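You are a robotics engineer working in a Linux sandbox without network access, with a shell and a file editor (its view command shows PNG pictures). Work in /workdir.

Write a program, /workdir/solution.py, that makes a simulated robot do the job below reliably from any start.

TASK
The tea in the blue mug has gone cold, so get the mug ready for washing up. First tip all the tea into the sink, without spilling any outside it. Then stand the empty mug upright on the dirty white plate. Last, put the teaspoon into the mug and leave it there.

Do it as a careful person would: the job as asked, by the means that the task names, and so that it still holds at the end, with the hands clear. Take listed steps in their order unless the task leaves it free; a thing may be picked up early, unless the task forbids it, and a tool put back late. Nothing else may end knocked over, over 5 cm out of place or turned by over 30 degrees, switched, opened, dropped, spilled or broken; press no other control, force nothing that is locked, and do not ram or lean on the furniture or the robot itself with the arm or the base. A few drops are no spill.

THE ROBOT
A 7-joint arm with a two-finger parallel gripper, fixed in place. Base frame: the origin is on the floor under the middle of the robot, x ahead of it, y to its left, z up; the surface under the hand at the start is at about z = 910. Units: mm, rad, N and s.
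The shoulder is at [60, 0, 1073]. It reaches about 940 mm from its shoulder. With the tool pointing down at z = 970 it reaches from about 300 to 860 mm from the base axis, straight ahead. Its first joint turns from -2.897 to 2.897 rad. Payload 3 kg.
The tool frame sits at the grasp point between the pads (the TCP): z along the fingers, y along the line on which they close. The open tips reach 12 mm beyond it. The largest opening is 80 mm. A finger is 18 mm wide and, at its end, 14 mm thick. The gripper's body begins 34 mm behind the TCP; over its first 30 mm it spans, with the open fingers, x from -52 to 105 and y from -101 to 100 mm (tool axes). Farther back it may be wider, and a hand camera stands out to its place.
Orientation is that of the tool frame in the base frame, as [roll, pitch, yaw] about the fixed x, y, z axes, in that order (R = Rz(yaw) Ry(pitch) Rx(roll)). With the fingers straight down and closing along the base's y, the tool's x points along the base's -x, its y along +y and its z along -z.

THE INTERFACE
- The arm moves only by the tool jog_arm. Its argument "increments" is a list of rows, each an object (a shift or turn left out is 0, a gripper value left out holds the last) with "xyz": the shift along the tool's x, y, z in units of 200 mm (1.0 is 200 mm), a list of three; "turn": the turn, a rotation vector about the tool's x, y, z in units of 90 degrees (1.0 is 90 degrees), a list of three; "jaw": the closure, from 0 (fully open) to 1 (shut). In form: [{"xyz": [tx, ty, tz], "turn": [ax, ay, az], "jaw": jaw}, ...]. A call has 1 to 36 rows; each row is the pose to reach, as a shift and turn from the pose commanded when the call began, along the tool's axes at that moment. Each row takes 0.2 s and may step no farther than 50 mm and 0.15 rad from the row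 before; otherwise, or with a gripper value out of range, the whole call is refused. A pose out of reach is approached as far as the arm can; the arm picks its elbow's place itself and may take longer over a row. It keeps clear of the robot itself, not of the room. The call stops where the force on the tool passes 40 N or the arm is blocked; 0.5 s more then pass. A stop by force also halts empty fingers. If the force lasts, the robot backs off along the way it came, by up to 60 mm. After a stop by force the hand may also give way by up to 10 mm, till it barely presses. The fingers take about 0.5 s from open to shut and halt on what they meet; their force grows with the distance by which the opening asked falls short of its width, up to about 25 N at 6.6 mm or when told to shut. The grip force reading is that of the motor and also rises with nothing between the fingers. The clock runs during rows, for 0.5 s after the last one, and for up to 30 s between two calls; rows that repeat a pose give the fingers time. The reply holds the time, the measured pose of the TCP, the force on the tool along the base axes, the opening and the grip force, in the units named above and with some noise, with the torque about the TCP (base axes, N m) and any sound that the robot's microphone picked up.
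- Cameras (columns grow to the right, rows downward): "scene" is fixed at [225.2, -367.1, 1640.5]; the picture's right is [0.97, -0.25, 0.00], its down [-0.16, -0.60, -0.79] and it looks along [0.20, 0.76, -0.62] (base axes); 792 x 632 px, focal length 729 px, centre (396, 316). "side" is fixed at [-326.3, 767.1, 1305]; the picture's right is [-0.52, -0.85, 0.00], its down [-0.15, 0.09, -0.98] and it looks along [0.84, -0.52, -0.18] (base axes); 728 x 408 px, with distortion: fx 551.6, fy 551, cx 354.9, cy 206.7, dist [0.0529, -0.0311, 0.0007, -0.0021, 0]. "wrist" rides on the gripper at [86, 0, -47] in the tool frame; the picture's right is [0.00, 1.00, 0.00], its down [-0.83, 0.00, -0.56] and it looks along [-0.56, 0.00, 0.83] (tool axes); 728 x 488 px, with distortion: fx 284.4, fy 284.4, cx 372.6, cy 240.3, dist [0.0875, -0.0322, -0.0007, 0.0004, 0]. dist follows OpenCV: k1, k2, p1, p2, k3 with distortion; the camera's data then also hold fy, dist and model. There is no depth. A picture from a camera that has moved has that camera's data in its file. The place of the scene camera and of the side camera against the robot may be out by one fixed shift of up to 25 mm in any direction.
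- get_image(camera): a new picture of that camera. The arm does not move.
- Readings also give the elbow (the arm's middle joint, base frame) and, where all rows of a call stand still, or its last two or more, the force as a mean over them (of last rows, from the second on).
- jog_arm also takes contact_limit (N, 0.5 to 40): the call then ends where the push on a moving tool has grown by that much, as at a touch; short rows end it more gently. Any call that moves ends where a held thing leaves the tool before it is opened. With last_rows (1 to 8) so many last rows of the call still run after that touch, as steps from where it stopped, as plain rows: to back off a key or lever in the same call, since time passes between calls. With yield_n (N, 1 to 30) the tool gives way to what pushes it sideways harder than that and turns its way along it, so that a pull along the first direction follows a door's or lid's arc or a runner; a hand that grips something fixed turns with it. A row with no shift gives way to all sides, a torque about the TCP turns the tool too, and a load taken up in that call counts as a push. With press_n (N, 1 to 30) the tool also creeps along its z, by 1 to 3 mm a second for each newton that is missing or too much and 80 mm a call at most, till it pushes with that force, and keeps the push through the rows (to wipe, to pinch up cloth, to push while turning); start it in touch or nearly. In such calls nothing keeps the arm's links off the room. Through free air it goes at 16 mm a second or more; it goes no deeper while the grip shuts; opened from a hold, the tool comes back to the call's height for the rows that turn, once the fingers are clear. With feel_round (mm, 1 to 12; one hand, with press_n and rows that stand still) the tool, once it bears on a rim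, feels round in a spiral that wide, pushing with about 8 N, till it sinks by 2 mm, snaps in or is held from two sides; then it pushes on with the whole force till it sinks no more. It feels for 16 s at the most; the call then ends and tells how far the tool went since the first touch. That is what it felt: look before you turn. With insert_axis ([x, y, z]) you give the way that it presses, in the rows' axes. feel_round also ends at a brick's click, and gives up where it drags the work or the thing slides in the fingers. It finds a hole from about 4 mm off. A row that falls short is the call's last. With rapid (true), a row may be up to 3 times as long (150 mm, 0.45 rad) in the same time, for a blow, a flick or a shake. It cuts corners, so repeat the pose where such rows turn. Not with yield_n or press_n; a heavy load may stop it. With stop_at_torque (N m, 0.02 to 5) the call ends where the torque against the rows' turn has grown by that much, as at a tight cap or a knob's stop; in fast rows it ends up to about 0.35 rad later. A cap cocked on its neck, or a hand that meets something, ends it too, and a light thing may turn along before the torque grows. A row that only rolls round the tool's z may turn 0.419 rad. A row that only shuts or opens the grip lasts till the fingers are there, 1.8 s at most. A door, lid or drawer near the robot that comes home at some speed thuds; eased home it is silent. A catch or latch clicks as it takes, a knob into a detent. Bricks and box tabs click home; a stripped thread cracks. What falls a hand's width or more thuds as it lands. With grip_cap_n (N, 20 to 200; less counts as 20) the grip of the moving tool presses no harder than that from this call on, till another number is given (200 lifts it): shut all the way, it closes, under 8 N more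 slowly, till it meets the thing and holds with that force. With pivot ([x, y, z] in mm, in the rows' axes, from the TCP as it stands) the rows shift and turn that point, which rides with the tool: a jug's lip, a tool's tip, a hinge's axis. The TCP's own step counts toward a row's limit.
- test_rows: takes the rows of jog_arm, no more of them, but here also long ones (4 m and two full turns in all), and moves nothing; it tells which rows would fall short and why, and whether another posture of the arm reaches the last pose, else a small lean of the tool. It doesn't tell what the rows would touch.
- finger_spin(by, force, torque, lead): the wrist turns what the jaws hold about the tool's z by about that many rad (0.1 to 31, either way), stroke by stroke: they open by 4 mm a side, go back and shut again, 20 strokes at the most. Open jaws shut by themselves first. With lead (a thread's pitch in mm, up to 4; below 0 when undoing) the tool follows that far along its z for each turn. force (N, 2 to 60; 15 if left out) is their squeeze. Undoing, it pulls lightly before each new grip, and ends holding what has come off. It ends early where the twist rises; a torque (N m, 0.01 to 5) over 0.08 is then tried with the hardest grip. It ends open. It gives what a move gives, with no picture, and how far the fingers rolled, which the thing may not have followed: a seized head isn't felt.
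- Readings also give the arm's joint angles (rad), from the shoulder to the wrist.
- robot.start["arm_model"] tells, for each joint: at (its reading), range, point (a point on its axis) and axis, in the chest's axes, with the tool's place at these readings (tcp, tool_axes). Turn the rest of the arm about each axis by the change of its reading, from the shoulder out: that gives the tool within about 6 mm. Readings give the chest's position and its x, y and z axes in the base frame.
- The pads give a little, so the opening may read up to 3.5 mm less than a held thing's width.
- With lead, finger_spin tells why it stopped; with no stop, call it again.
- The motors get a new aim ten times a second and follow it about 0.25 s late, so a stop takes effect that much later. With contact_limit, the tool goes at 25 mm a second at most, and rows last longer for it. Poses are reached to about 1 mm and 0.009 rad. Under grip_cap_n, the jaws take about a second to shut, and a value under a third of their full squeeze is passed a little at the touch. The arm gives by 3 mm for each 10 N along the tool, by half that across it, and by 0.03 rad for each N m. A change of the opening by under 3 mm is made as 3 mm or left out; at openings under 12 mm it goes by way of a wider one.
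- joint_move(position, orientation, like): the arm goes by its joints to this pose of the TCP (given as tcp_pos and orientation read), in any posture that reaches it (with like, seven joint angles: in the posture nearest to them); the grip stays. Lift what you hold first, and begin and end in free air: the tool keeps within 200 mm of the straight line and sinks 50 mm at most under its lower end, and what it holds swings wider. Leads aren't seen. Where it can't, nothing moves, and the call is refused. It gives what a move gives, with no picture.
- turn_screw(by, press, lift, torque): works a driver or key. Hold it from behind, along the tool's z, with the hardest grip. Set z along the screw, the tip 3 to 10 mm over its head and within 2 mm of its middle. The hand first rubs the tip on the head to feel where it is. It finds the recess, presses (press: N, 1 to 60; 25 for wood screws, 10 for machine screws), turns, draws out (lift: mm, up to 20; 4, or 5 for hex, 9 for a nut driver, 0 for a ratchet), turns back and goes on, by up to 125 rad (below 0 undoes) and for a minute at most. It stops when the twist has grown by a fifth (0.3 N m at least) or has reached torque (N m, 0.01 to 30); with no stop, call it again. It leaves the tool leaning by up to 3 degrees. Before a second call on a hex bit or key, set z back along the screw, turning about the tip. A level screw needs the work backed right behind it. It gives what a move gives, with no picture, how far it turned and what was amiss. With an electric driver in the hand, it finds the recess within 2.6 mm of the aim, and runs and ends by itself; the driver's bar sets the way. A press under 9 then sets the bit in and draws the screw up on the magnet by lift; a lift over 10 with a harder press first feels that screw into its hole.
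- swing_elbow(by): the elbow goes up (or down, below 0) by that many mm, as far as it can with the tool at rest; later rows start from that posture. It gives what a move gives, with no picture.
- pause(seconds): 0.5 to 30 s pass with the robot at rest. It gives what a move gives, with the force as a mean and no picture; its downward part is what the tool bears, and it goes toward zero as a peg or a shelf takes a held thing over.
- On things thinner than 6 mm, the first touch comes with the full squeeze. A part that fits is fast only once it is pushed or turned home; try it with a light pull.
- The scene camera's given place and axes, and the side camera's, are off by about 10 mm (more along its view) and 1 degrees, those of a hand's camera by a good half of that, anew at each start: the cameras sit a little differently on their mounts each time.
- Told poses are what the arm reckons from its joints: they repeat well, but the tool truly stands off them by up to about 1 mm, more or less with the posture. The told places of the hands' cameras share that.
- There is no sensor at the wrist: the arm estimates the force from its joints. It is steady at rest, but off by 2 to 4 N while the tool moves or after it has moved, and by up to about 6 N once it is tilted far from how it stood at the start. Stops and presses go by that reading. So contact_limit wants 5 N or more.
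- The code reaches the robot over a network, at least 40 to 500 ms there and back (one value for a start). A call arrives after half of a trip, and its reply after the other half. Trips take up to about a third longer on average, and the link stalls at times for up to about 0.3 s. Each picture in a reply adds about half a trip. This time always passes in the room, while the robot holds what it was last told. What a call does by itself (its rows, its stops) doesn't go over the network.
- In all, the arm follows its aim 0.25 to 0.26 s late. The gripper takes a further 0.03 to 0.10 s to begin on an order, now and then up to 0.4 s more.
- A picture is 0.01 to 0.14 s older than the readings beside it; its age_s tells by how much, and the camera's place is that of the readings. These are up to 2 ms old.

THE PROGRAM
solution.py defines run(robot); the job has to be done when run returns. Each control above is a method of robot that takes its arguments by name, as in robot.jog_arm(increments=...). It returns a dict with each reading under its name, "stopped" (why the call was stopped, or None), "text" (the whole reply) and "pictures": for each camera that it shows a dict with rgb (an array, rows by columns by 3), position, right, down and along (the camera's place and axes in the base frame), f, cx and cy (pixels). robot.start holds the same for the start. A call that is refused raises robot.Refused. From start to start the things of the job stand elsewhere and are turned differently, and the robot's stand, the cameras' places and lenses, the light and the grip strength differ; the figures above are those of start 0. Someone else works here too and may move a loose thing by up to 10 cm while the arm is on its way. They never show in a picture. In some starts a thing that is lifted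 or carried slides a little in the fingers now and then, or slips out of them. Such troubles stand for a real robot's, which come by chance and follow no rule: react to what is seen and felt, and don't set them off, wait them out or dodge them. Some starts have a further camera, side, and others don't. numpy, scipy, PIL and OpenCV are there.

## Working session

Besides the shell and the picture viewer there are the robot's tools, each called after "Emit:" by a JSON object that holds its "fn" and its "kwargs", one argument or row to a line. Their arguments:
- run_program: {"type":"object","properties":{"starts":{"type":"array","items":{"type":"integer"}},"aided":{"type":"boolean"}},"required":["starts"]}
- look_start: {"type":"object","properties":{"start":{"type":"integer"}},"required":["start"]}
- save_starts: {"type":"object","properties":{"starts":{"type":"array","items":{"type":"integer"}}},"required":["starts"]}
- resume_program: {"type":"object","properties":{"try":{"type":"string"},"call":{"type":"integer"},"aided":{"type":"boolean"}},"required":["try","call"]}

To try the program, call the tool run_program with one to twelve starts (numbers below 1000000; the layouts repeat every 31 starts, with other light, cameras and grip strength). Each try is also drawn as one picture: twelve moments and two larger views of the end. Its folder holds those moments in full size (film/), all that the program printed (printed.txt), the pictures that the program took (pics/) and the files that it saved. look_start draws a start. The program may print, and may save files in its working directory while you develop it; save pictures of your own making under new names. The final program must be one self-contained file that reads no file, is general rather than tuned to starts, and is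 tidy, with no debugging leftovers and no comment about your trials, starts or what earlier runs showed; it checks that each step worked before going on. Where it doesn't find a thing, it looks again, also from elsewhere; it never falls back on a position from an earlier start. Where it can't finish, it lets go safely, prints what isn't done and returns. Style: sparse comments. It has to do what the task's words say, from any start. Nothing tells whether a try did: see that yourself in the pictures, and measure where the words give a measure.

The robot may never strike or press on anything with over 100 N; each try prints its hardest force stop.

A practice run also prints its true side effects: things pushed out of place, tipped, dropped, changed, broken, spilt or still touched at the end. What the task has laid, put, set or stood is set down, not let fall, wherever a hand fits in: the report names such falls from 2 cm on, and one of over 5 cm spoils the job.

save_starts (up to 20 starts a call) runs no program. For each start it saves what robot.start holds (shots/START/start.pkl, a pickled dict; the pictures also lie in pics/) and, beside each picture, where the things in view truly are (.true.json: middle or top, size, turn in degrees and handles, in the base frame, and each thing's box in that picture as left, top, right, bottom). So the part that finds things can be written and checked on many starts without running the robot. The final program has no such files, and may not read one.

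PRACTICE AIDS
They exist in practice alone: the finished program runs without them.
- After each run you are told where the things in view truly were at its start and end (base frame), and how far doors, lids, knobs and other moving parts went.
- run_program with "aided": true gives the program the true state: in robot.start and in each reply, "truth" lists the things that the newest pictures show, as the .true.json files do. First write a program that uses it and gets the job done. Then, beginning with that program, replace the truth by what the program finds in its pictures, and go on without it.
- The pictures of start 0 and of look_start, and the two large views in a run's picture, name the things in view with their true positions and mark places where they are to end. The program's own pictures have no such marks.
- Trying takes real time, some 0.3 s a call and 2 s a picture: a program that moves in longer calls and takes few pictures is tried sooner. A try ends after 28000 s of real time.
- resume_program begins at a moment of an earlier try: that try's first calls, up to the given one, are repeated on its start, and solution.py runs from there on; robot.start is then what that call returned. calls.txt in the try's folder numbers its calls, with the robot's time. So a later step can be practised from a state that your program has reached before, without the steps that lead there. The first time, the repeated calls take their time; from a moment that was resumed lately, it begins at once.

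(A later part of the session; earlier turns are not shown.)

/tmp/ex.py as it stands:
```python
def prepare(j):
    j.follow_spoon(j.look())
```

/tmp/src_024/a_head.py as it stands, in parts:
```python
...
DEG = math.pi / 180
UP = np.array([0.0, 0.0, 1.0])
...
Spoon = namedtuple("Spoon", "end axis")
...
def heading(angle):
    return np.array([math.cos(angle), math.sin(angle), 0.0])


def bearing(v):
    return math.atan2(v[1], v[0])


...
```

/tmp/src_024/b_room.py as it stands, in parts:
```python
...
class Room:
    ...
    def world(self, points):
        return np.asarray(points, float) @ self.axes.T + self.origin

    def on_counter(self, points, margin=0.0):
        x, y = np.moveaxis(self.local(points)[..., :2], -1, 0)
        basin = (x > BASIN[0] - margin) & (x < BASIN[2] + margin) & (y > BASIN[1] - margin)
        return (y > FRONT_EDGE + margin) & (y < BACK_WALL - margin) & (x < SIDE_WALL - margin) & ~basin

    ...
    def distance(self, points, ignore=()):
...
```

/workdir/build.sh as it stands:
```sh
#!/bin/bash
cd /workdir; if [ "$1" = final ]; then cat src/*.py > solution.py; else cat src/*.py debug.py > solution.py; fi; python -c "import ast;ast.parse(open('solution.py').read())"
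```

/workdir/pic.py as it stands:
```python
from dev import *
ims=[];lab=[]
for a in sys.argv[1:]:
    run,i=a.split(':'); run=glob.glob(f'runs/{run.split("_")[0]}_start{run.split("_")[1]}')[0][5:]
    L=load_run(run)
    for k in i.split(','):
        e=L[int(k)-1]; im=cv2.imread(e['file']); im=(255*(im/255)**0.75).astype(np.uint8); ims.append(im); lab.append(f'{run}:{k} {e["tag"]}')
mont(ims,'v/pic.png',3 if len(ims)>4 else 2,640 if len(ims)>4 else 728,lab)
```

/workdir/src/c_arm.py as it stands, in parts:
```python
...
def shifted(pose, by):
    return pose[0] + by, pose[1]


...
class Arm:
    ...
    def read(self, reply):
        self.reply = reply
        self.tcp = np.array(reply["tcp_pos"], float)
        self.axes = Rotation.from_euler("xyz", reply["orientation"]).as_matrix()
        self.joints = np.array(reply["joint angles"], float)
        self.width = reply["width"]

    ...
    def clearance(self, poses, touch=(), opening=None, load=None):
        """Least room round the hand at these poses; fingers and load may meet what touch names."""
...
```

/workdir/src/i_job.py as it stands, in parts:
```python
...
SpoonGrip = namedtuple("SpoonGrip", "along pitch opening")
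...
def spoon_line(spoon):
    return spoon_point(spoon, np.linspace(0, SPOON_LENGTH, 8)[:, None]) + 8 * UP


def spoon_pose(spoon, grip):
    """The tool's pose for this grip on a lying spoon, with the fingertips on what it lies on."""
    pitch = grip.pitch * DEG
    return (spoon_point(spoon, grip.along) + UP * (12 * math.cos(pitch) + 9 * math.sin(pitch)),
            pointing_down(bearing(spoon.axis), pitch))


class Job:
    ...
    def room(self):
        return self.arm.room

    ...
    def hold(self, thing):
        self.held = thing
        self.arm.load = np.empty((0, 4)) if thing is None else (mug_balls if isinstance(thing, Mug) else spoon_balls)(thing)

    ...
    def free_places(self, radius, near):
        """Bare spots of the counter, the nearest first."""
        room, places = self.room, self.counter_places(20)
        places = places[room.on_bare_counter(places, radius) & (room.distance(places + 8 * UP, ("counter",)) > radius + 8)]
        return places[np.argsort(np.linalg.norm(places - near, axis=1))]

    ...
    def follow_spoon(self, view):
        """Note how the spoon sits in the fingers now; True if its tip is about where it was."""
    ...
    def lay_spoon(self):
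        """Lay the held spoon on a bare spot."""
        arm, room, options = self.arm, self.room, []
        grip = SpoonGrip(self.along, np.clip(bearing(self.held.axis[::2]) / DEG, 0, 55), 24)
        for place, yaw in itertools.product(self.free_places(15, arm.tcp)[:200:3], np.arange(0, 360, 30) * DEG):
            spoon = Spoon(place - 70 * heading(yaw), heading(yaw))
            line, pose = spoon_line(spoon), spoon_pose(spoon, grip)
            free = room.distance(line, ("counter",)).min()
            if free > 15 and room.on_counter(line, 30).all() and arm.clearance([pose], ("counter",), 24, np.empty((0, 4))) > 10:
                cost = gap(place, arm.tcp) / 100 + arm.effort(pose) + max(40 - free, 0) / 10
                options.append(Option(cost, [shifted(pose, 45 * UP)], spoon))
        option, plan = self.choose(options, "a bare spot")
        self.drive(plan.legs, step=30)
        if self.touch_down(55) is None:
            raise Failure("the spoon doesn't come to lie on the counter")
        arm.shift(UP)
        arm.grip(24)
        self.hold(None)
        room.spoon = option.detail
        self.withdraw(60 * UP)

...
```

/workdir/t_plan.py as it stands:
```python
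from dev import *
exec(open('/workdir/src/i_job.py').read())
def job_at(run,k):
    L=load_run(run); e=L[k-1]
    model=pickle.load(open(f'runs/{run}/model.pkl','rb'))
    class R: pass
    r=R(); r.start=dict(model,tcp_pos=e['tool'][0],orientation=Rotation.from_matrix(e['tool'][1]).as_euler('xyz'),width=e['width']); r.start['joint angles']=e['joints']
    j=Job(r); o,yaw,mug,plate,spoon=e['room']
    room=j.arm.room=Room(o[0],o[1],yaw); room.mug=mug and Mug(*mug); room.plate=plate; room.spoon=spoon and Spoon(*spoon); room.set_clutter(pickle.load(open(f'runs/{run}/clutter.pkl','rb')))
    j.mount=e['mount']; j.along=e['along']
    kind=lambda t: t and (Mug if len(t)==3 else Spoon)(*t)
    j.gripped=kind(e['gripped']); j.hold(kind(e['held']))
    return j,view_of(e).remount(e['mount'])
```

```bash
cd /workdir && head -8 runs/029_start100/trace.txt | cut -c1-200; python - <<'E'
from t_plan import *
np.set_printoptions(precision=2,suppress=True,linewidth=200)
j,v=job_at('024_start100',34); a=j.arm; j.follow_spoon(v); room=j.room
print(j.held, j.along)
grip = SpoonGrip(j.along, np.clip(bearing(j.held.axis[::2]) / DEG, 0, 55), 24); print(grip)
P=j.free_places(15, a.tcp); print(len(P))
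n=[0,0,0]
for place, yaw in itertools.product(P[:200:3], np.arange(0, 360, 30) * DEG):
    spoon = Spoon(place - 70 * heading(yaw), heading(yaw))
    line, pose = spoon_line(spoon), spoon_pose(spoon, grip)
    free = room.distance(line, ("counter",)).min()
    if free>15:
        n[0]+=1
        if room.on_counter(line, 30).all():
            n[1]+=1; c=a.clearance([pose], ("counter",), 24, np.empty((0, 4)))
            n[2]+=c>10
            if n[1]%25==0: print(c, a.clearance([shifted(pose,45*UP)]))
print(n)
E
```

```text
1     held_spoon [-26.7  -0.   70.6] 0.44 w7.6
1 free_hand t 196.1
1    UNWIND [-0.6, -0.35, 0.58, 2.2, -2.59, -0.25, -3.54] [-0.16, -0.62, 0.32, 2.3, 0.18, 1.44, -3.07] None 211.3
1 lay_spoon t 211.3
1  FAIL in choose no clear way to a bare spot tcp [ 499.1 -269.3  289.7] w 7.6
1  FAIL in lay_spoon no clear way to a bare spot tcp [ 499.1 -269.3  289.7] w 7.6
1  FAIL in free_hand no clear way to a bare spot tcp [ 499.1 -269.3  289.7] w 7.6
1 free_hand t 211.3
Spoon(end=array([-15.5 ,   0.02,  -5.85]), axis=array([0.59, 0.  , 0.8 ])) 42
SpoonGrip(along=42, pitch=np.float64(53.6098510078307), opening=24)
615
-21.95009149518371 -21.3869180131285
-67.59059789567436 -67.59059789567436
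-13.705890205298417 -3.9010609229689166
-31.323229784593 -11.291959712700937
-2.9595892137986084 13.057479183858554
-40.074264687583195 -30.280937165096454
-9.32071839479402 -4.569016420617864
-2.9595892137986084 31.51489392149002
-2.9595892137986084 37.359020899826305
-2.9595892137986084 37.359020899826305
-2.9595892137986084 11.899868218833895
-15.291469577289021 -6.332999527751461
-12.496815698011138 -11.869130536960782
-12.940673759303799 9.798668151704732
-6.169680266250111 -5.080851656083268
-2.9595892137986084 36.79452622545112
-21.55034693055125 -10.637114432051398
-2.9595892137986084 37.359020899826305
[518, 460, np.int64(0)]
```

```bash
cd /workdir && python - <<'E'
p='src/i_job.py'; s=open(p).read()
a='np.clip(bearing(self.held.axis[::2]) / DEG, 0, 55), 24)'
assert a in s
s=s.replace(a,'np.clip(bearing(self.held.axis[::2]) / DEG, 0, 35), 24)')
a='np.empty((0, 4))) > 10:'
assert a in s
s=s.replace(a,'np.empty((0, 4))) > 8:')
open(p,'w').write(s)
E
python - <<'E'
from t_plan import *
j,v=job_at('024_start100',34); a=j.arm
sp=Spoon(j.room.world([400,-200,0]),heading(j.room.yaw+1.57)); j.room.mug=j.room.plate=None; j.hold(None)
print([(p,round(a.clearance([spoon_pose(sp,SpoonGrip(42,p,24))],('counter',),24),1)) for p in (0,12,25,30,35,40,45,50)])
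E
python resume.py 024_100 34 /tmp/ex.py
```

```text
[(0, np.float64(46.0)), (12, np.float64(39.7)), (25, np.float64(28.2)), (30, np.float64(23.2)), (35, np.float64(18.0)), (40, np.float64(12.6)), (45, np.float64(7.0)), (50, np.float64(1.2))]
resume call ['85', '196.1', 's', 'get_image'] put_in_spoon<g
```

Emit:
{"fn": "resume_program", "kwargs": {
  "try": "024_start100",
  "call": 85
}}

```text
start 100: the program ran to its end; ended at 299 s after 53 calls; force stops 0; side effects: none; picture: runs/030_start100/film.png
truly, at the start (base frame, mm): mug middle [373.0, 228.0, 957.0], turned -22.0 degrees; sink bowl middle [257.0, 637.0, 752.0], turned -45.0 degrees; side plate middle [549.0, 66.0, 920.0], turned 90.0 degrees; teaspoon middle [580.0, 344.0, 917.0], turned 166.0 degrees; lid middle [832.0, 68.0, 1111.0], turned -40.0 degrees
truly, at the end (base frame, mm): mug middle [566.0, 64.0, 964.0], turned -15.0 degrees; sink bowl middle [257.0, 637.0, 752.0], turned -45.0 degrees; side plate middle [549.0, 66.0, 920.0], turned 90.0 degrees; teaspoon middle [554.0, 89.0, 987.0], turned -105.0 degrees; steel milk jug middle [735.0, -90.0, 965.0], turned -145.0 degrees; long life milk carton middle [832.0, 68.0, 1011.0], turned -40.0 degrees; lid middle [832.0, 322.0, 1017.0], turned -45.0 degrees; dish brush middle [672.0, 389.0, 930.0], turned 135.0 degrees
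truly, parts that move: soap pump slides from 0 (shut) to 13 (open) mm: -0 at the start, -0 to -0 on the way, -0 at the end; left service counter cupboard door turns from 0 (shut) to 94 (open) degrees: 0 at the start, 0 to 0 on the way, 0 at the end
Setback: the spoon left the fingers
```

```bash
cd /workdir && cut -c1-170 runs/030_start100/trace.txt
```

```text
1     held_spoon [-26.7  -0.   70.6] 0.44 w7.6
1 free_hand t 196.1
1    UNWIND [-0.6, -0.35, 0.58, 2.2, -2.59, -0.25, -3.54] [-0.14, -0.62, 0.3, 2.3, 0.17, 1.44, -3.06] None 211.2
1 lay_spoon t 211.2
1    choose a bare spot n=424 cost 1.3 legs 1 clear 8 strain 0.0  0s
1    touch_down 44.10000000000002 z 926.0 12s
1 inspect t 227.1
1    choose a view from above n=72 cost 0.1 legs 1 clear 17 strain 0.0  0s
2     standing_mug [548.5  69.7 916. ] 0.97
2     find_plate [547.8  67.6 910. ] 0.96
2     leaning_spoon 0.17
2 take_spoon t 229.2
2 find_spoon t 229.2
2    choose a view from above n=72 cost 0.1 legs 1 clear 21 strain 0.0  0s
3     find_spoons [419.9 153.5 910. ] -120 0.87; [383.3  71.4 910. ] 72 0.19;
3    choose the spoon n=24 cost 0.6 legs 1 clear 27 strain 0.0 SpoonGrip(along=42, pitch=25, opening=32) 0s
4     find_spoons [420.3 153.1 910. ] -120 0.83; [567.3 195.8 910. ] -153 0.20;
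5     find_spoons [418.9 151.7 910. ] -120 0.70; [529.1 180.2 910. ] -150 0.23;
5    touch_down 18.399999999999977 z 924.7 5s
5    SHORT {'step': 18} goal [432.3 175.2 965.5] tcp [432.7 175.4 965.6] [-0.91, -0.29, 1.41, 2.38, 0.05, 1.18, -0.63] | joints allow a turn about the tool's z of: [3.491
5  FAIL in take_spoon the spoon left the fingers tcp [ 450.1 -204.9   55.6] w 0.0
5 free_hand t 248.6
5 inspect t 250.6
5    choose a view from above n=72 cost 0.1 legs 1 clear 17 strain 0.0  0s
6     standing_mug [548.5  69.8 916. ] 0.94
6     find_plate [547.6  67.2 910. ] 0.88
6     leaning_spoon 0.08
6 take_spoon t 252.7
6 find_spoon t 252.7
6    choose a view from above n=72 cost 0.1 legs 1 clear 22 strain 0.0  0s
7     find_spoons [422.2 159.7 910. ] -120 0.95; [375.7  87.5 910. ] 51 0.20;
7    choose the spoon n=24 cost 0.6 legs 1 clear 28 strain 0.0 SpoonGrip(along=42, pitch=25, opening=32) 0s
8     find_spoons [425.4 162.2 910. ] -120 0.83; [374.6  85.7 910. ] 51 0.19;
9     find_spoons [424.  160.7 910. ] -120 0.71; [354.8  99.8 910. ] 24 0.25;
9    touch_down 17.899999999999977 z 924.7 5s
10     held_spoon [1.4 0.  6. ] 0.40 w6.7
10 put_in_spoon t 276.8
10    choose the mug's opening n=21 cost 0.6 legs 2 clear 24 strain 0.1  0s
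11     held_spoon [-5.5 -0.  10. ] 0.46 w6.7
11    choose the mug's opening n=23 cost 0.5 legs 1 clear 22 strain 0.0  0s
12     held_spoon [-5.5  1.7 10. ] 0.50 w6.7
12     rim_match 0.6894800667155351
12 inspect t 292.2
12    choose a view from above n=60 cost 0.0 legs 1 clear 21 strain 0.0  0s
13     standing_mug [548.4  69.8 916. ] 0.96
13     find_plate [547.4  67.4 910. ] 0.98
13     leaning_spoon 0.57
```

View /workdir/runs/030_start100/film.png

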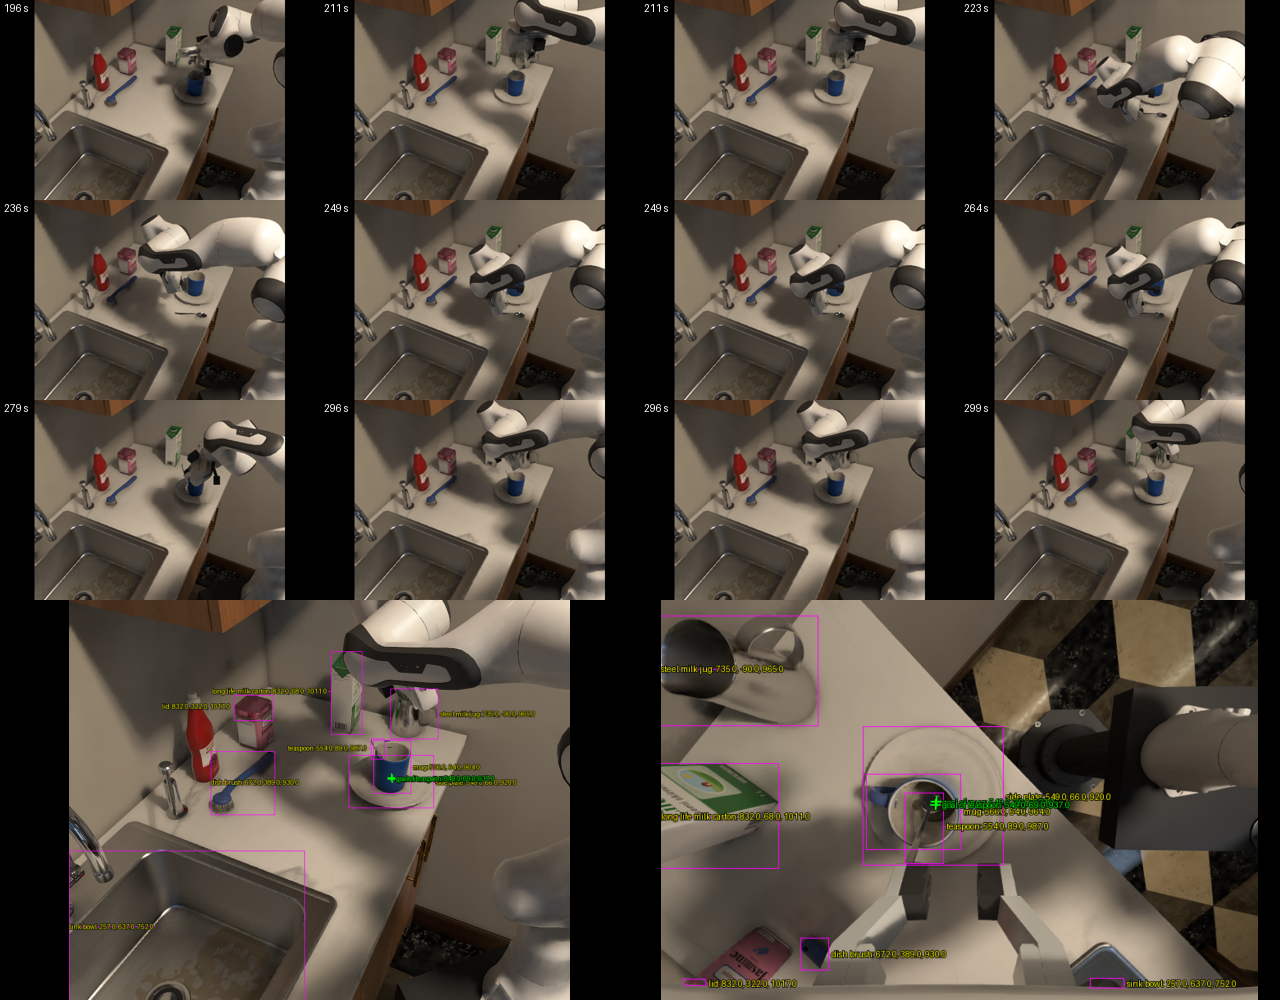

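```bash
cd /workdir && sed -i 's/if free > 15 and room.on_counter(line, 30).all() and/if free > 15 and room.on_counter(line, 50).all() and/' src/i_job.py && ./build.sh
```

```text
(no output)
```

Emit:
{"fn": "run_program", "kwargs": {
  "starts": [109,102,112,113,114,115,116,117,118,119,120,121]
}}

```text
start 109: the program ran to its end; ended at 180 s after 84 calls; force stops 0; side effects: none; picture: runs/031_start109/film.png
truly, at the start (base frame, mm): mug middle [344.0, 348.0, 957.0], turned -140.0 degrees; sink bowl middle [257.0, 708.0, 752.0], turned -45.0 degrees; side plate middle [483.0, 224.0, 920.0], turned 120.0 degrees; teaspoon middle [518.0, 471.0, 917.0], turned 97.0 degrees; steel milk jug middle [716.0, -1.0, 965.0], turned -145.0 degrees
truly, at the end (base frame, mm): mug middle [499.0, 217.0, 964.0], turned -13.0 degrees; sink bowl middle [257.0, 708.0, 752.0], turned -45.0 degrees; side plate middle [483.0, 224.0, 920.0], turned 120.0 degrees; teaspoon middle [493.0, 208.0, 985.0], turned 134.0 degrees; lid middle [832.0, 138.0, 1111.0], turned -40.0 degrees; steel milk jug middle [716.0, -1.0, 965.0], turned -145.0 degrees; long life milk carton middle [832.0, 138.0, 1011.0], turned -40.0 degrees; dish brush middle [672.0, 459.0, 930.0], turned 135.0 degrees
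truly, parts that move: tap spout turns from 0 (shut) to 60 (open) degrees: 0 at the start, 0 to 0 on the way, 0 at the end; soap pump slides from 0 (shut) to 13 (open) mm: -0 at the start, -0 to -0 on the way, -0 at the end; tap lever turns from 0 (shut) to 40 (open) degrees: 0 at the start, 0 to 0 on the way, 0 at the end

start 102: the program ran to its end; ended at 196 s after 85 calls; force stops 0; side effects: none; picture: runs/031_start102/film.png
truly, at the start (base frame, mm): mug middle [221.0, 300.0, 957.0], turned 10.0 degrees; sink bowl middle [187.0, 708.0, 752.0], turned -45.0 degrees; side plate middle [401.0, 180.0, 920.0], turned 149.0 degrees; teaspoon middle [575.0, 310.0, 917.0], turned -5.0 degrees; lid middle [761.0, 138.0, 1111.0], turned -40.0 degrees; steel milk jug middle [567.0, -27.0, 965.0], turned -145.0 degrees; long life milk carton middle [761.0, 138.0, 1011.0], turned -40.0 degrees
truly, at the end (base frame, mm): mug middle [388.0, 193.0, 964.0], turned 131.0 degrees; sink bowl middle [187.0, 708.0, 752.0], turned -45.0 degrees; side plate middle [401.0, 180.0, 920.0], turned 149.0 degrees; teaspoon middle [394.0, 198.0, 985.0], turned -75.0 degrees; steel milk jug middle [567.0, -27.0, 965.0], turned -145.0 degrees; lid middle [761.0, 138.0, 1111.0], turned -40.0 degrees
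truly, parts that move: tap spout turns from 0 (shut) to 60 (open) degrees: 0 at the start, 0 to 0 on the way, 0 at the end; soap pump slides from 0 (shut) to 13 (open) mm: -0 at the start, -0 to -0 on the way, -0 at the end; tap lever turns from 0 (shut) to 40 (open) degrees: 0 at the start, 0 to 0 on the way, 0 at the end

start 112: the program ran to its end; ended at 191 s after 89 calls; force stops 0; side effects: none; picture: runs/031_start112/film.png
truly, at the start (base frame, mm): mug middle [451.0, 480.0, 957.0], turned -142.0 degrees; sink bowl middle [257.0, 708.0, 752.0], turned -45.0 degrees; side plate middle [544.0, 143.0, 920.0], turned 56.0 degrees; teaspoon middle [467.0, 312.0, 917.0], turned 60.0 degrees; tap spout middle [367.0, 818.0, 1182.0], turned to 0.0 degrees (shut 0.0, open 60.0)
truly, at the end (base frame, mm): mug middle [560.0, 153.0, 964.0], turned 26.0 degrees; sink bowl middle [257.0, 708.0, 752.0], turned -45.0 degrees; side plate middle [544.0, 143.0, 920.0], turned 56.0 degrees; teaspoon middle [550.0, 165.0, 986.0], turned -105.0 degrees; steel milk jug middle [634.0, -31.0, 965.0], turned -145.0 degrees; lid middle [832.0, 138.0, 1111.0], turned -40.0 degrees; long life milk carton middle [832.0, 138.0, 1011.0], turned -40.0 degrees; lid middle [832.0, 393.0, 1017.0], turned -45.0 degrees; dish brush middle [672.0, 459.0, 930.0], turned 135.0 degrees
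truly, parts that move: tap spout turns from 0 (shut) to 60 (open) degrees: 0 at the start, 0 to 0 on the way, 0 at the end; soap pump slides from 0 (shut) to 13 (open) mm: -0 at the start, -0 to -0 on the way, -0 at the end; tap lever turns from 0 (shut) to 40 (open) degrees: 0 at the start, 0 to 0 on the way, 0 at the end; left service counter cupboard door turns from 0 (shut) to 94 (open) degrees: 0 at the start, 0 to 0 on the way, 0 at the end

start 113: the program ran to its end; ended at 332 s after 140 calls; force stops 0; side effects: none; picture: runs/031_start113/film.png
truly, at the start (base frame, mm): mug middle [361.0, 394.0, 957.0], turned 15.0 degrees; sink bowl middle [257.0, 779.0, 752.0], turned -45.0 degrees; side plate middle [641.0, 354.0, 920.0], turned -137.0 degrees; teaspoon middle [461.0, 522.0, 917.0], turned -86.0 degrees; steel milk jug middle [655.0, 61.0, 965.0], turned -145.0 degrees
truly, at the end (base frame, mm): mug middle [657.0, 365.0, 964.0], turned 31.0 degrees; sink bowl middle [257.0, 779.0, 752.0], turned -45.0 degrees; side plate middle [641.0, 354.0, 920.0], turned -137.0 degrees; teaspoon middle [635.0, 376.0, 986.0], turned -75.0 degrees; lid middle [832.0, 209.0, 1111.0], turned -40.0 degrees; lid middle [832.0, 464.0, 1017.0], turned -45.0 degrees; long life milk carton middle [832.0, 209.0, 1011.0], turned -40.0 degrees; dish brush middle [672.0, 530.0, 930.0], turned 135.0 degrees; steel milk jug middle [655.0, 61.0, 965.0], turned -145.0 degrees; tea tin middle [832.0, 464.0, 966.0], turned -45.0 degrees; washing-up liquid middle [740.0, 612.0, 1022.0], turned -35.0 degrees; soap pump middle [594.0, 701.0, 1037.0], slid to -0.0 (shut 0.0, open 13.0)
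truly, parts that move: tap spout turns from 0 (shut) to 60 (open) degrees: 0 at the start, 0 to 0 on the way, 0 at the end; soap pump slides from 0 (shut) to 13 (open) mm: -0 at the start, -0 to -0 on the way, -0 at the end; tap lever turns from 0 (shut) to 40 (open) degrees: 0 at the start, 0 to 0 on the way, 0 at the end
Setback: the spoon left the fingers
Setback: no clear way to a view from above

start 114: the program ran to its end; ended at 208 s after 94 calls; force stops 0; side effects: none; picture: runs/031_start114/film.png
truly, at the start (base frame, mm): mug middle [416.0, 456.0, 957.0], turned 45.0 degrees; sink bowl middle [257.0, 708.0, 752.0], turned -45.0 degrees; side plate middle [506.0, 251.0, 920.0], turned -104.0 degrees; teaspoon middle [502.0, 516.0, 918.0], turned -32.0 degrees
truly, at the end (base frame, mm): mug middle [524.0, 256.0, 964.0], turned 5.0 degrees; sink bowl middle [257.0, 708.0, 752.0], turned -45.0 degrees; side plate middle [506.0, 251.0, 920.0], turned -104.0 degrees; teaspoon middle [506.0, 273.0, 985.0], turned -90.0 degrees; dish brush middle [672.0, 460.0, 930.0], turned 135.0 degrees; lid middle [832.0, 393.0, 1017.0], turned -45.0 degrees; steel milk jug middle [728.0, 63.0, 965.0], turned -145.0 degrees; soap pump middle [594.0, 630.0, 1037.0], slid to -0.0 (shut 0.0, open 13.0); washing-up liquid middle [740.0, 542.0, 1022.0], turned -35.0 degrees; lid middle [832.0, 139.0, 1111.0], turned -40.0 degrees; tea tin middle [832.0, 393.0, 966.0], turned -45.0 degrees; long life milk carton middle [832.0, 139.0, 1011.0], turned -40.0 degrees
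truly, parts that move: tap spout turns from 0 (shut) to 60 (open) degrees: 0 at the start, 0 to 0 on the way, 0 at the end; soap pump slides from 0 (shut) to 13 (open) mm: -0 at the start, -0 to -0 on the way, -0 at the end; tap lever turns from 0 (shut) to 40 (open) degrees: 0 at the start, 0 to 0 on the way, 0 at the end

start 115: the program ran to its end; ended at 230 s after 87 calls; force stops 0; side effects: none; picture: runs/031_start115/film.png
truly, at the start (base frame, mm): mug middle [501.0, 400.0, 957.0], turned -30.0 degrees; sink bowl middle [328.0, 708.0, 752.0], turned -45.0 degrees; side plate middle [616.0, 149.0, 920.0], turned -46.0 degrees; teaspoon middle [718.0, 375.0, 917.0], turned 145.0 degrees; steel milk jug middle [715.0, -20.0, 965.0], turned -145.0 degrees
truly, at the end (base frame, mm): mug middle [634.0, 145.0, 964.0], turned -31.0 degrees; sink bowl middle [328.0, 708.0, 752.0], turned -45.0 degrees; side plate middle [616.0, 149.0, 920.0], turned -46.0 degrees; teaspoon middle [614.0, 173.0, 986.0], turned -74.0 degrees; steel milk jug middle [715.0, -20.0, 965.0], turned -145.0 degrees; lid middle [902.0, 139.0, 1111.0], turned -40.0 degrees; long life milk carton middle [902.0, 139.0, 1011.0], turned -40.0 degrees; dish brush middle [742.0, 460.0, 930.0], turned 135.0 degrees; lid middle [902.0, 393.0, 1017.0], turned -45.0 degrees
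truly, parts that move: tap spout turns from 0 (shut) to 60 (open) degrees: 0 at the start, 0 to 0 on the way, 0 at the end; soap pump slides from 0 (shut) to 13 (open) mm: -0 at the start, -0 to -0 on the way, -0 at the end; tap lever turns from 0 (shut) to 40 (open) degrees: 0 at the start, 0 to 0 on the way, 0 at the end

start 116: the program ran to its end; ended at 202 s after 91 calls; force stops 0; side effects: none; picture: runs/031_start116/film.png
truly, at the start (base frame, mm): mug middle [407.0, 335.0, 957.0], turned -36.0 degrees; sink bowl middle [257.0, 708.0, 752.0], turned -45.0 degrees; side plate middle [535.0, 134.0, 920.0], turned -49.0 degrees; teaspoon middle [595.0, 418.0, 917.0], turned 115.0 degrees
truly, at the end (base frame, mm): mug middle [550.0, 128.0, 964.0], turned -16.0 degrees; sink bowl middle [257.0, 708.0, 752.0], turned -45.0 degrees; side plate middle [535.0, 134.0, 920.0], turned -49.0 degrees; teaspoon middle [547.0, 117.0, 987.0], turned 136.0 degrees; steel milk jug middle [672.0, 7.0, 965.0], turned -145.0 degrees; lid middle [832.0, 139.0, 1111.0], turned -40.0 degrees; long life milk carton middle [832.0, 139.0, 1011.0], turned -40.0 degrees
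truly, parts that move: tap spout turns from 0 (shut) to 60 (open) degrees: 0 at the start, 0 to 0 on the way, 0 at the end; soap pump slides from 0 (shut) to 13 (open) mm: -0 at the start, -0 to -0 on the way, -0 at the end; tap lever turns from 0 (shut) to 40 (open) degrees: 0 at the start, 0 to 0 on the way, 0 at the end

start 117: the program ran to its end; ended at 316 s after 137 calls; force stops 0; side effects: none; picture: runs/031_start117/film.png
truly, at the start (base frame, mm): mug middle [341.0, 347.0, 957.0], turned 175.0 degrees; sink bowl middle [257.0, 708.0, 752.0], turned -45.0 degrees; side plate middle [525.0, 192.0, 920.0], turned 130.0 degrees; teaspoon middle [502.0, 420.0, 917.0], turned 43.0 degrees
truly, at the end (base frame, mm): mug middle [547.0, 197.0, 964.0], turned 10.0 degrees; sink bowl middle [257.0, 708.0, 752.0], turned -45.0 degrees; side plate middle [525.0, 192.0, 920.0], turned 130.0 degrees; teaspoon middle [530.0, 211.0, 985.0], turned -111.0 degrees; lid middle [832.0, 138.0, 1111.0], turned -40.0 degrees; steel milk jug middle [723.0, -7.0, 965.0], turned -145.0 degrees; long life milk carton middle [832.0, 138.0, 1011.0], turned -40.0 degrees; dish brush middle [672.0, 459.0, 930.0], turned 135.0 degrees; lid middle [832.0, 393.0, 1017.0], turned -45.0 degrees
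truly, parts that move: tap spout turns from 0 (shut) to 60 (open) degrees: 0 at the start, 0 to 0 on the way, 0 at the end; soap pump slides from 0 (shut) to 13 (open) mm: -0 at the start, -0 to -0 on the way, -0 at the end; tap lever turns from 0 (shut) to 40 (open) degrees: 0 at the start, 0 to 0 on the way, 0 at the end
Setback: the mug slid in the fingers
Setback: the mug slid in the fingers
Setback: the spoon left the fingers

start 118: the program ran to its end; ended at 197 s after 86 calls; force stops 0; side effects: none; picture: runs/031_start118/film.png
truly, at the start (base frame, mm): mug middle [393.0, 398.0, 957.0], turned 106.0 degrees; sink bowl middle [257.0, 708.0, 752.0], turned -45.0 degrees; side plate middle [505.0, 231.0, 920.0], turned 43.0 degrees; teaspoon middle [564.0, 416.0, 917.0], turned 145.0 degrees; soap pump middle [594.0, 630.0, 1037.0], slid to -0.0 (shut 0.0, open 13.0)
truly, at the end (base frame, mm): mug middle [524.0, 225.0, 964.0], turned -22.0 degrees; sink bowl middle [257.0, 708.0, 752.0], turned -45.0 degrees; side plate middle [505.0, 231.0, 920.0], turned 43.0 degrees; teaspoon middle [523.0, 222.0, 985.0], turned 150.0 degrees; lid middle [832.0, 139.0, 1111.0], turned -40.0 degrees; steel milk jug middle [721.0, 57.0, 965.0], turned -145.0 degrees; long life milk carton middle [832.0, 139.0, 1011.0], turned -40.0 degrees; dish brush middle [672.0, 460.0, 930.0], turned 135.0 degrees; lid middle [832.0, 393.0, 1017.0], turned -45.0 degrees; tea tin middle [832.0, 393.0, 966.0], turned -45.0 degrees
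truly, parts that move: soap pump slides from 0 (shut) to 13 (open) mm: -0 at the start, -0 to -0 on the way, -0 at the end; tap spout turns from 0 (shut) to 60 (open) degrees: 0 at the start, 0 to 0 on the way, 0 at the end; tap lever turns from 0 (shut) to 40 (open) degrees: 0 at the start, 0 to 0 on the way, 0 at the end

start 119: the program ran to its end; ended at 245 s after 112 calls; force stops 0; side effects: none; picture: runs/031_start119/film.png
truly, at the start (base frame, mm): mug middle [649.0, 71.0, 957.0], turned -152.0 degrees; sink bowl middle [682.0, 369.0, 752.0], turned -90.0 degrees; side plate middle [503.0, -271.0, 920.0], turned 1.0 degrees; teaspoon middle [578.0, -103.0, 917.0], turned 168.0 degrees; soap pump middle [866.0, 75.0, 1037.0], slid to -0.0 (shut 0.0, open 13.0); dish brush middle [800.0, -100.0, 930.0], turned 90.0 degrees
truly, at the end (base frame, mm): mug middle [517.0, -281.0, 964.0], turned -36.0 degrees; sink bowl middle [682.0, 369.0, 752.0], turned -90.0 degrees; side plate middle [503.0, -271.0, 920.0], turned 1.0 degrees; teaspoon middle [524.0, -260.0, 988.0], turned -150.0 degrees; lid middle [686.0, -440.0, 1111.0], turned -85.0 degrees; long life milk carton middle [686.0, -440.0, 1011.0], turned -85.0 degrees; steel milk jug middle [506.0, -473.0, 965.0], turned 170.0 degrees; lid middle [866.0, -260.0, 1017.0], turned -90.0 degrees; tea tin middle [866.0, -260.0, 966.0], turned -90.0 degrees; dish brush middle [800.0, -100.0, 930.0], turned 90.0 degrees; washing-up liquid middle [906.0, -90.0, 1022.0], turned -80.0 degrees
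truly, parts that move: soap pump slides from 0 (shut) to 13 (open) mm: -0 at the start, -0 to -0 on the way, -0 at the end; tap spout turns from 0 (shut) to 60 (open) degrees: 0 at the start, 0 to 0 on the way, 0 at the end; tap lever turns from 0 (shut) to 40 (open) degrees: 0 at the start, 0 to 0 on the way, 0 at the end
Setback: the mug slid in the fingers

start 120: the program ran to its end; ended at 272 s after 136 calls; force stops 0; side effects: none; picture: runs/031_start120/film.png
truly, at the start (base frame, mm): mug middle [340.0, 356.0, 957.0], turned 69.0 degrees; sink bowl middle [257.0, 779.0, 752.0], turned -45.0 degrees; side plate middle [563.0, 266.0, 920.0], turned 136.0 degrees; teaspoon middle [500.0, 555.0, 917.0], turned 146.0 degrees
truly, at the end (base frame, mm): mug middle [585.0, 267.0, 964.0], turned -1.0 degrees; sink bowl middle [257.0, 779.0, 752.0], turned -45.0 degrees; side plate middle [563.0, 266.0, 920.0], turned 136.0 degrees; teaspoon middle [566.0, 287.0, 986.0], turned -91.0 degrees; lid middle [832.0, 209.0, 1111.0], turned -40.0 degrees; steel milk jug middle [654.0, 60.0, 965.0], turned -145.0 degrees; long life milk carton middle [832.0, 209.0, 1011.0], turned -40.0 degrees; dish brush middle [672.0, 530.0, 930.0], turned 135.0 degrees; lid middle [832.0, 464.0, 1017.0], turned -45.0 degrees; tea tin middle [832.0, 464.0, 966.0], turned -45.0 degrees; washing-up liquid middle [740.0, 612.0, 1022.0], turned -35.0 degrees; soap pump middle [594.0, 701.0, 1037.0], slid to -0.0 (shut 0.0, open 13.0)
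truly, parts that move: tap spout turns from 0 (shut) to 60 (open) degrees: 0 at the start, 0 to 0 on the way, 0 at the end; soap pump slides from 0 (shut) to 13 (open) mm: -0 at the start, -0 to -0 on the way, -0 at the end; tap lever turns from 0 (shut) to 40 (open) degrees: 0 at the start, 0 to 0 on the way, 0 at the end
Setback: the mug slid in the fingers
Setback: the spoon doesn't keep still in the fingers

start 121: the program ran to its end; ended at 199 s after 83 calls; force stops 0; side effects: none; picture: runs/031_start121/film.png
truly, at the start (base frame, mm): mug middle [358.0, 429.0, 957.0], turned -57.0 degrees; sink bowl middle [257.0, 779.0, 752.0], turned -45.0 degrees; side plate middle [472.0, 247.0, 920.0], turned -58.0 degrees; teaspoon middle [552.0, 562.0, 917.0], turned -53.0 degrees
truly, at the end (base frame, mm): mug middle [488.0, 245.0, 964.0], turned -7.0 degrees; sink bowl middle [257.0, 779.0, 752.0], turned -45.0 degrees; side plate middle [472.0, 247.0, 920.0], turned -58.0 degrees; teaspoon middle [470.0, 266.0, 986.0], turned -93.0 degrees; lid middle [832.0, 209.0, 1111.0], turned -40.0 degrees; steel milk jug middle [728.0, 58.0, 965.0], turned -145.0 degrees; long life milk carton middle [832.0, 209.0, 1011.0], turned -40.0 degrees
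truly, parts that move: tap spout turns from 0 (shut) to 60 (open) degrees: 0 at the start, 0 to 0 on the way, 0 at the end; soap pump slides from 0 (shut) to 13 (open) mm: -0 at the start, -0 to -0 on the way, -0 at the end; tap lever turns from 0 (shut) to 40 (open) degrees: 0 at the start, 0 to 0 on the way, 0 at the end
```

```bash
cd /workdir; for s in 113 117 120 119; do echo == $s; grep -n "take_spoon t" runs/031_start$s/trace.txt | head -1 | cut -d: -f1 | xargs -I{} tail -n +{} runs/031_start$s/trace.txt | grep -vE "standing_mug|find_plate| t [0-9]|FAIL in choose" | sed -e 's/  */ /g; s/SpoonGrip//; s/ [0-9]*s$//' | cut -c1-150; done; grep -h leaning runs/031*/trace.txt | awk '{print $3}' | sort -n | tr '\n' ' '
```

```text
== 113
27 choose a view from above n=62 cost 0.0 legs 1 clear 23 strain 0.0
28 find_spoons [461. 521. 910.] -84 0.60; [563. 408.1 910. ] 60 0.20;
28 choose the spoon n=16 cost 1.0 legs 1 clear 28 strain 0.0 (along=42, pitch=25, opening=32)
29 find_spoons [461.3 521.3 910. ] -84 0.60; [588.8 433.9 910. ] 15 0.21;
30 find_spoons [461.3 521.3 910. ] -87 0.55; [460.1 435.1 910. ] 84 0.15;
30 touch_down 17.600000000000023 z 925.1
31 held_spoon [-2.1 1.7 4.1] 0.35 w6.5
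31 SHORT {} goal [ 467.5 541.8 1035.6] tcp [ 465.5 543.7 1022.4] [0.39, 0.51, 0.5, 1.62, 0.38, 1.1, -1.53] | joints allow a turn about the tool's z of
31 FAIL in take_spoon the spoon left the fingers tcp [313.7 -19.7 112.4] w 0.0
31 choose a view from above n=44 cost 0.2 legs 2 clear 19 strain 0.0
32 leaning_spoon 0.10
32 choose a view from above n=62 cost 0.1 legs 1 clear 23 strain 0.0
33 find_spoons [437.7 579.8 910. ] -69 0.37; [447.8 487.9 910. ] 78 0.20;
36 find_spoons [437.9 580. 910. ] -69 0.49; [464.9 496.6 910. ] 105 0.21;
36 choose a view from above n=56 cost 0.3 legs 2 clear 42 strain 0.0
37 find_spoons [436.8 578.9 910. ] -69 0.37; [316.8 506.5 910. ] -144 0.19;
37 choose a view from above n=64 cost 0.0 legs 1 clear 45 strain 0.0
38 find_spoons [462.3 581.8 910. ] -96 0.34; [476.6 497. 910. ] 117 0.25;
38 FAIL in find_spoon no clear way to a view from above tcp [310.4 -43.5 161.1] w 0.0
38 FAIL in take_spoon no clear way to a view from above tcp [310.4 -43.5 161.1] w 0.0
38 choose a view from above n=44 cost 0.2 legs 1 clear 18 strain 0.0
39 leaning_spoon 0.17
39 choose a view from above n=62 cost 0.1 legs 1 clear 22 strain 0.0
40 find_spoons [437.7 579.8 910. ] -66 0.37; [627.5 455.8 910. ] -141 0.19;
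43 find_spoons [439.3 581.4 910. ] -69 0.34; [706.3 716.3 910. ] -171 0.22;
43 choose a view from above n=54 cost 0.4 legs 2 clear 20 strain 0.0
44 find_spoons [435.4 586. 910. ] -63 0.62; [465.3 502.6 910. ] 102 0.25;
44 choose the spoon n=387 cost -1.9 legs 1 clear 24 strain 0.0
44 touch_down 30.0 z 936.5
44 choose a view from above n=64 cost 0.1 legs 1 clear 25 strain 0.0
45 find_spoons [451.6 500.3 910. ] -66 0.96; [482.9 418.3 910. ] 105 0.24;
45 choose the spoon n=24 cost 1.2 legs 1 clear 28 strain 0.0 (along=42, pitch=25, opening=32)
46 find_spoons [449.2 497.8 910. ] -66 0.66; [493.2 422.9 910. ] 123 0.22;
47 find_spoons [452. 492.1 910. ] -69 0.47; [422.4 439.7 910. ] 12 0.16;
47 touch_down 17.200000000000045 z 924.8
48 held_spoon [-1.5 0. -6.8] 0.34 w5.7
48 choose the mug's opening n=22 cost 0.7 legs 2 clear 24 strain 0.0
49 held_spoon [-1. 0. -2.9] 0.53 w5.7
49 rim_match 0.8538059030837112
49 choose a view from above n=32 cost 0.2 legs 2 clear 19 strain 0.0
50 leaning_spoon 0.73
== 117
39 choose a view from above n=62 cost 0.0 legs 2 clear 17 strain 0.0
40 find_spoons [506.2 420.8 910. ] 42 1.12; [565.5 497.2 910. ] -117 0.33;
40 choose the spoon n=24 cost 2.9 legs 1 clear 22 strain 0.7 (along=42, pitch=12, opening=32)
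41 find_spoons [502.3 416.9 910. ] 42 0.66; [399.2 367.1 910. ] 45 0.26;
42 find_spoons [500.9 415.4 910. ] 42 0.51; [403.2 484.5 910. ] 54 0.16;
42 touch_down 17.700000000000045 z 923.9
42 SHORT {'step': 18} goal [480.1 397.5 965.1] tcp [480.9 397.8 965.5] [0.52, 0.15, 0.24, 2.25, -0.07, 0.54, -3.07] | joints allow a turn about the to
42 FAIL in take_spoon the spoon left the fingers tcp [374.8 -63.1 55.5] w 0.0
42 choose a view from above n=70 cost 0.2 legs 1 clear 63 strain 0.0
43 leaning_spoon 0.01
43 choose a view from above n=62 cost 0.0 legs 1 clear 65 strain 0.0
44 find_spoons [499.4 416.7 910. ] 42 0.61; [557.2 491.8 910. ] -117 0.28;
44 choose the spoon n=24 cost 1.3 legs 1 clear 27 strain 0.7 (along=42, pitch=12, opening=32)
45 find_spoons [495.5 412.8 910. ] 42 0.69; [392.4 363.1 910. ] 45 0.26;
46 find_spoons [495.5 412.8 910. ] 42 0.52; [378. 459.3 910. ] -141 0.16;
46 touch_down 18.0 z 923.9
47 held_spoon [ 4.1 5.3 -1.4] 0.34 w6.6
47 choose the mug's opening n=20 cost 0.9 legs 1 clear 19 strain 0.0
48 held_spoon [0.8 3.5 5. ] 0.36 w6.4
48 rim_match None
48 choose a view from above n=58 cost 0.0 legs 1 clear 21 strain 0.0
49 leaning_spoon 0.49
== 120
34 choose a view from above n=57 cost 0.1 legs 1 clear 19 strain 0.0
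35 find_spoons [504.8 555. 910. ] 144 0.91; [431.2 605.8 910. ] -33 0.21;
35 choose the spoon n=2 cost 4.1 legs 1 clear 27 strain 0.0 (along=26, pitch=12, opening=32)
36 find_spoons [505.2 555.4 910. ] 144 0.82; [526.8 341.9 910. ] 30 0.21;
37 find_spoons [509.4 554. 910. ] 144 0.60; [560.3 576.7 910. ] 42 0.21;
37 touch_down 18.5 z 923.7
38 held_spoon [ 8. -2.1 0.8] 0.35 w8.2
38 choose the mug's opening n=21 cost 1.2 legs 1 clear 22 strain 0.0
39 held_spoon [-3.1 2.3 48.6] 0.41 w8.2
39 choose the mug's opening n=15 cost 0.5 legs 1 clear 11 strain 0.0
40 held_spoon [ 0.5 7.2 57.1] 0.46 w8.2
40 choose the mug's opening n=16 cost 0.5 legs 1 clear 24 strain 0.0
41 held_spoon [ 5.4 0. 18. ] 0.45 w8.2
41 choose the mug's opening n=22 cost 0.5 legs 1 clear 24 strain 0.0
42 held_spoon [ 7.9 -2.2 9.7] 0.52 w8.2
42 choose the mug's opening n=21 cost 0.4 legs 1 clear 24 strain 0.0
43 held_spoon [ 5.4 0. 18. ] 0.48 w8.2
43 FAIL in put_in_spoon the spoon doesn't keep still in the fingers tcp [ 563.2 -115.8 247.4] w 8.2
43 choose a bare spot n=191 cost 1.6 legs 2 clear 20 strain 0.1
43 touch_down 43.89999999999998 z 925.1
43 choose a view from above n=64 cost 0.2 legs 1 clear 12 strain 0.0
44 leaning_spoon 0.10
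44 choose a view from above n=72 cost 0.1 legs 1 clear 18 strain 0.0
45 find_spoons [428.6 319.8 910. ] -90 0.52; [581.3 308.8 910. ] 0 0.17;
45 choose the spoon n=24 cost 1.0 legs 1 clear 28 strain 0.0 (along=42, pitch=25, opening=32)
46 find_spoons [427.5 320.8 910. ] -90 0.72; [380.6 412.6 910. ] 147 0.11;
47 find_spoons [427.5 320.8 910. ] -90 0.77; [388.1 252.9 910. ] 36 0.14;
47 touch_down 17.399999999999977 z 924.9
48 held_spoon [ 2.7 -0. -1.2] 0.45 w6.8
48 choose the mug's opening n=21 cost 0.7 legs 2 clear 24 strain 0.0
49 held_spoon [ 2.7 1.7 -1.2] 0.44 w6.8
49 rim_match 0.8305006448754406
49 choose a view from above n=55 cost 0.2 legs 1 clear 12 strain 0.0
50 leaning_spoon 0.48
== 119
34 choose a view from above n=67 cost 0.1 legs 1 clear 68 strain 0.0
35 find_spoons [ 584.1 -103.1 910. ] 168 0.71; [ 488.1 -103.3 910. ] 12 0.36;
35 choose the spoon n=24 cost 1.2 legs 1 clear 28 strain 0.0 (along=42, pitch=25, opening=32)
36 find_spoons [ 584.6 -107.6 910. ] 168 0.76; [ 522.7 -177.8 910. ] -33 0.22;
37 find_spoons [ 666.6 -123.5 910. ] 171 0.34; [ 530.8 -181.7 910. ] -33 0.20;
37 choose a view from above n=60 cost 0.1 legs 1 clear 28 strain 0.0
38 find_spoons [ 671.1 -128. 910. ] 168 0.84; [585.1 -88.1 910. ] -36 0.31;
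38 choose the spoon n=22 cost 0.6 legs 1 clear 28 strain 0.0 (along=42, pitch=25, opening=32)
39 find_spoons [ 663.6 -124.5 910. ] 168 0.83; [583.6 -92.6 910. ] -30 0.36;
40 find_spoons [ 671.6 -128.5 910. ] 168 0.71; [585.6 -96.6 910. ] -27 0.23;
40 touch_down 17.09999999999991 z 925.2
41 held_spoon [8.1 0. 1.4] 0.41 w6.7
41 choose the mug's opening n=22 cost 0.5 legs 2 clear 21 strain 0.0
42 held_spoon [ 3. -1.8 2.9] 0.43 w6.7
42 rim_match None
42 choose a view from above n=61 cost 0.0 legs 1 clear 16 strain 0.0
43 leaning_spoon 0.35
-0.00 0.01 0.01 0.01 0.04 0.04 0.06 0.07 0.08 0.09 0.09 0.10 0.10 0.11 0.17 0.28 0.35 0.44 0.46 0.48 0.49 0.53 0.57 0.58 0.62 0.62 0.63 0.73 
```

```bash
cd /workdir && grep -H "leaning_spoon 0.28" -A12 runs/031*/trace.txt | cut -c1-150; python pic.py 031_120:38,39,40,41 031_119:42,43
```

```text
runs/031_start109/trace.txt:26     leaning_spoon 0.28
runs/031_start109/trace.txt-26 take_spoon t 122.6
runs/031_start109/trace.txt-26 find_spoon t 122.6
runs/031_start109/trace.txt-26    choose a view from above n=60 cost 0.1 legs 1 clear 29 strain 0.0  0s
runs/031_start109/trace.txt-27     find_spoons [518.4 471.4 910. ] 96 0.76; [494.7 314.3 910. ] -12 0.28;
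runs/031_start109/trace.txt-27    choose the spoon n=24 cost 4.1 legs 1 clear 28 strain 0.0 SpoonGrip(along=42, pitch=25, opening=32) 0s
runs/031_start109/trace.txt-28     find_spoons [517.4 473.1 910. ] 96 0.66; [404.4 385.2 910. ] 45 0.26;
runs/031_start109/trace.txt-29     find_spoons [517.4 473.1 910. ] 96 0.62; [420.  400.8 910. ] 33 0.19;
runs/031_start109/trace.txt-29    touch_down 17.800000000000068 z 924.9 8s
runs/031_start109/trace.txt-30     held_spoon [ 0.3 -1.7 -6. ] 0.44 w6.1
runs/031_start109/trace.txt-30 put_in_spoon t 159.3
runs/031_start109/trace.txt-30    choose the mug's opening n=21 cost 0.7 legs 2 clear 24 strain 0.0  0s
runs/031_start109/trace.txt-31     held_spoon [1.2 0.  2. ] 0.40 w6.1
```

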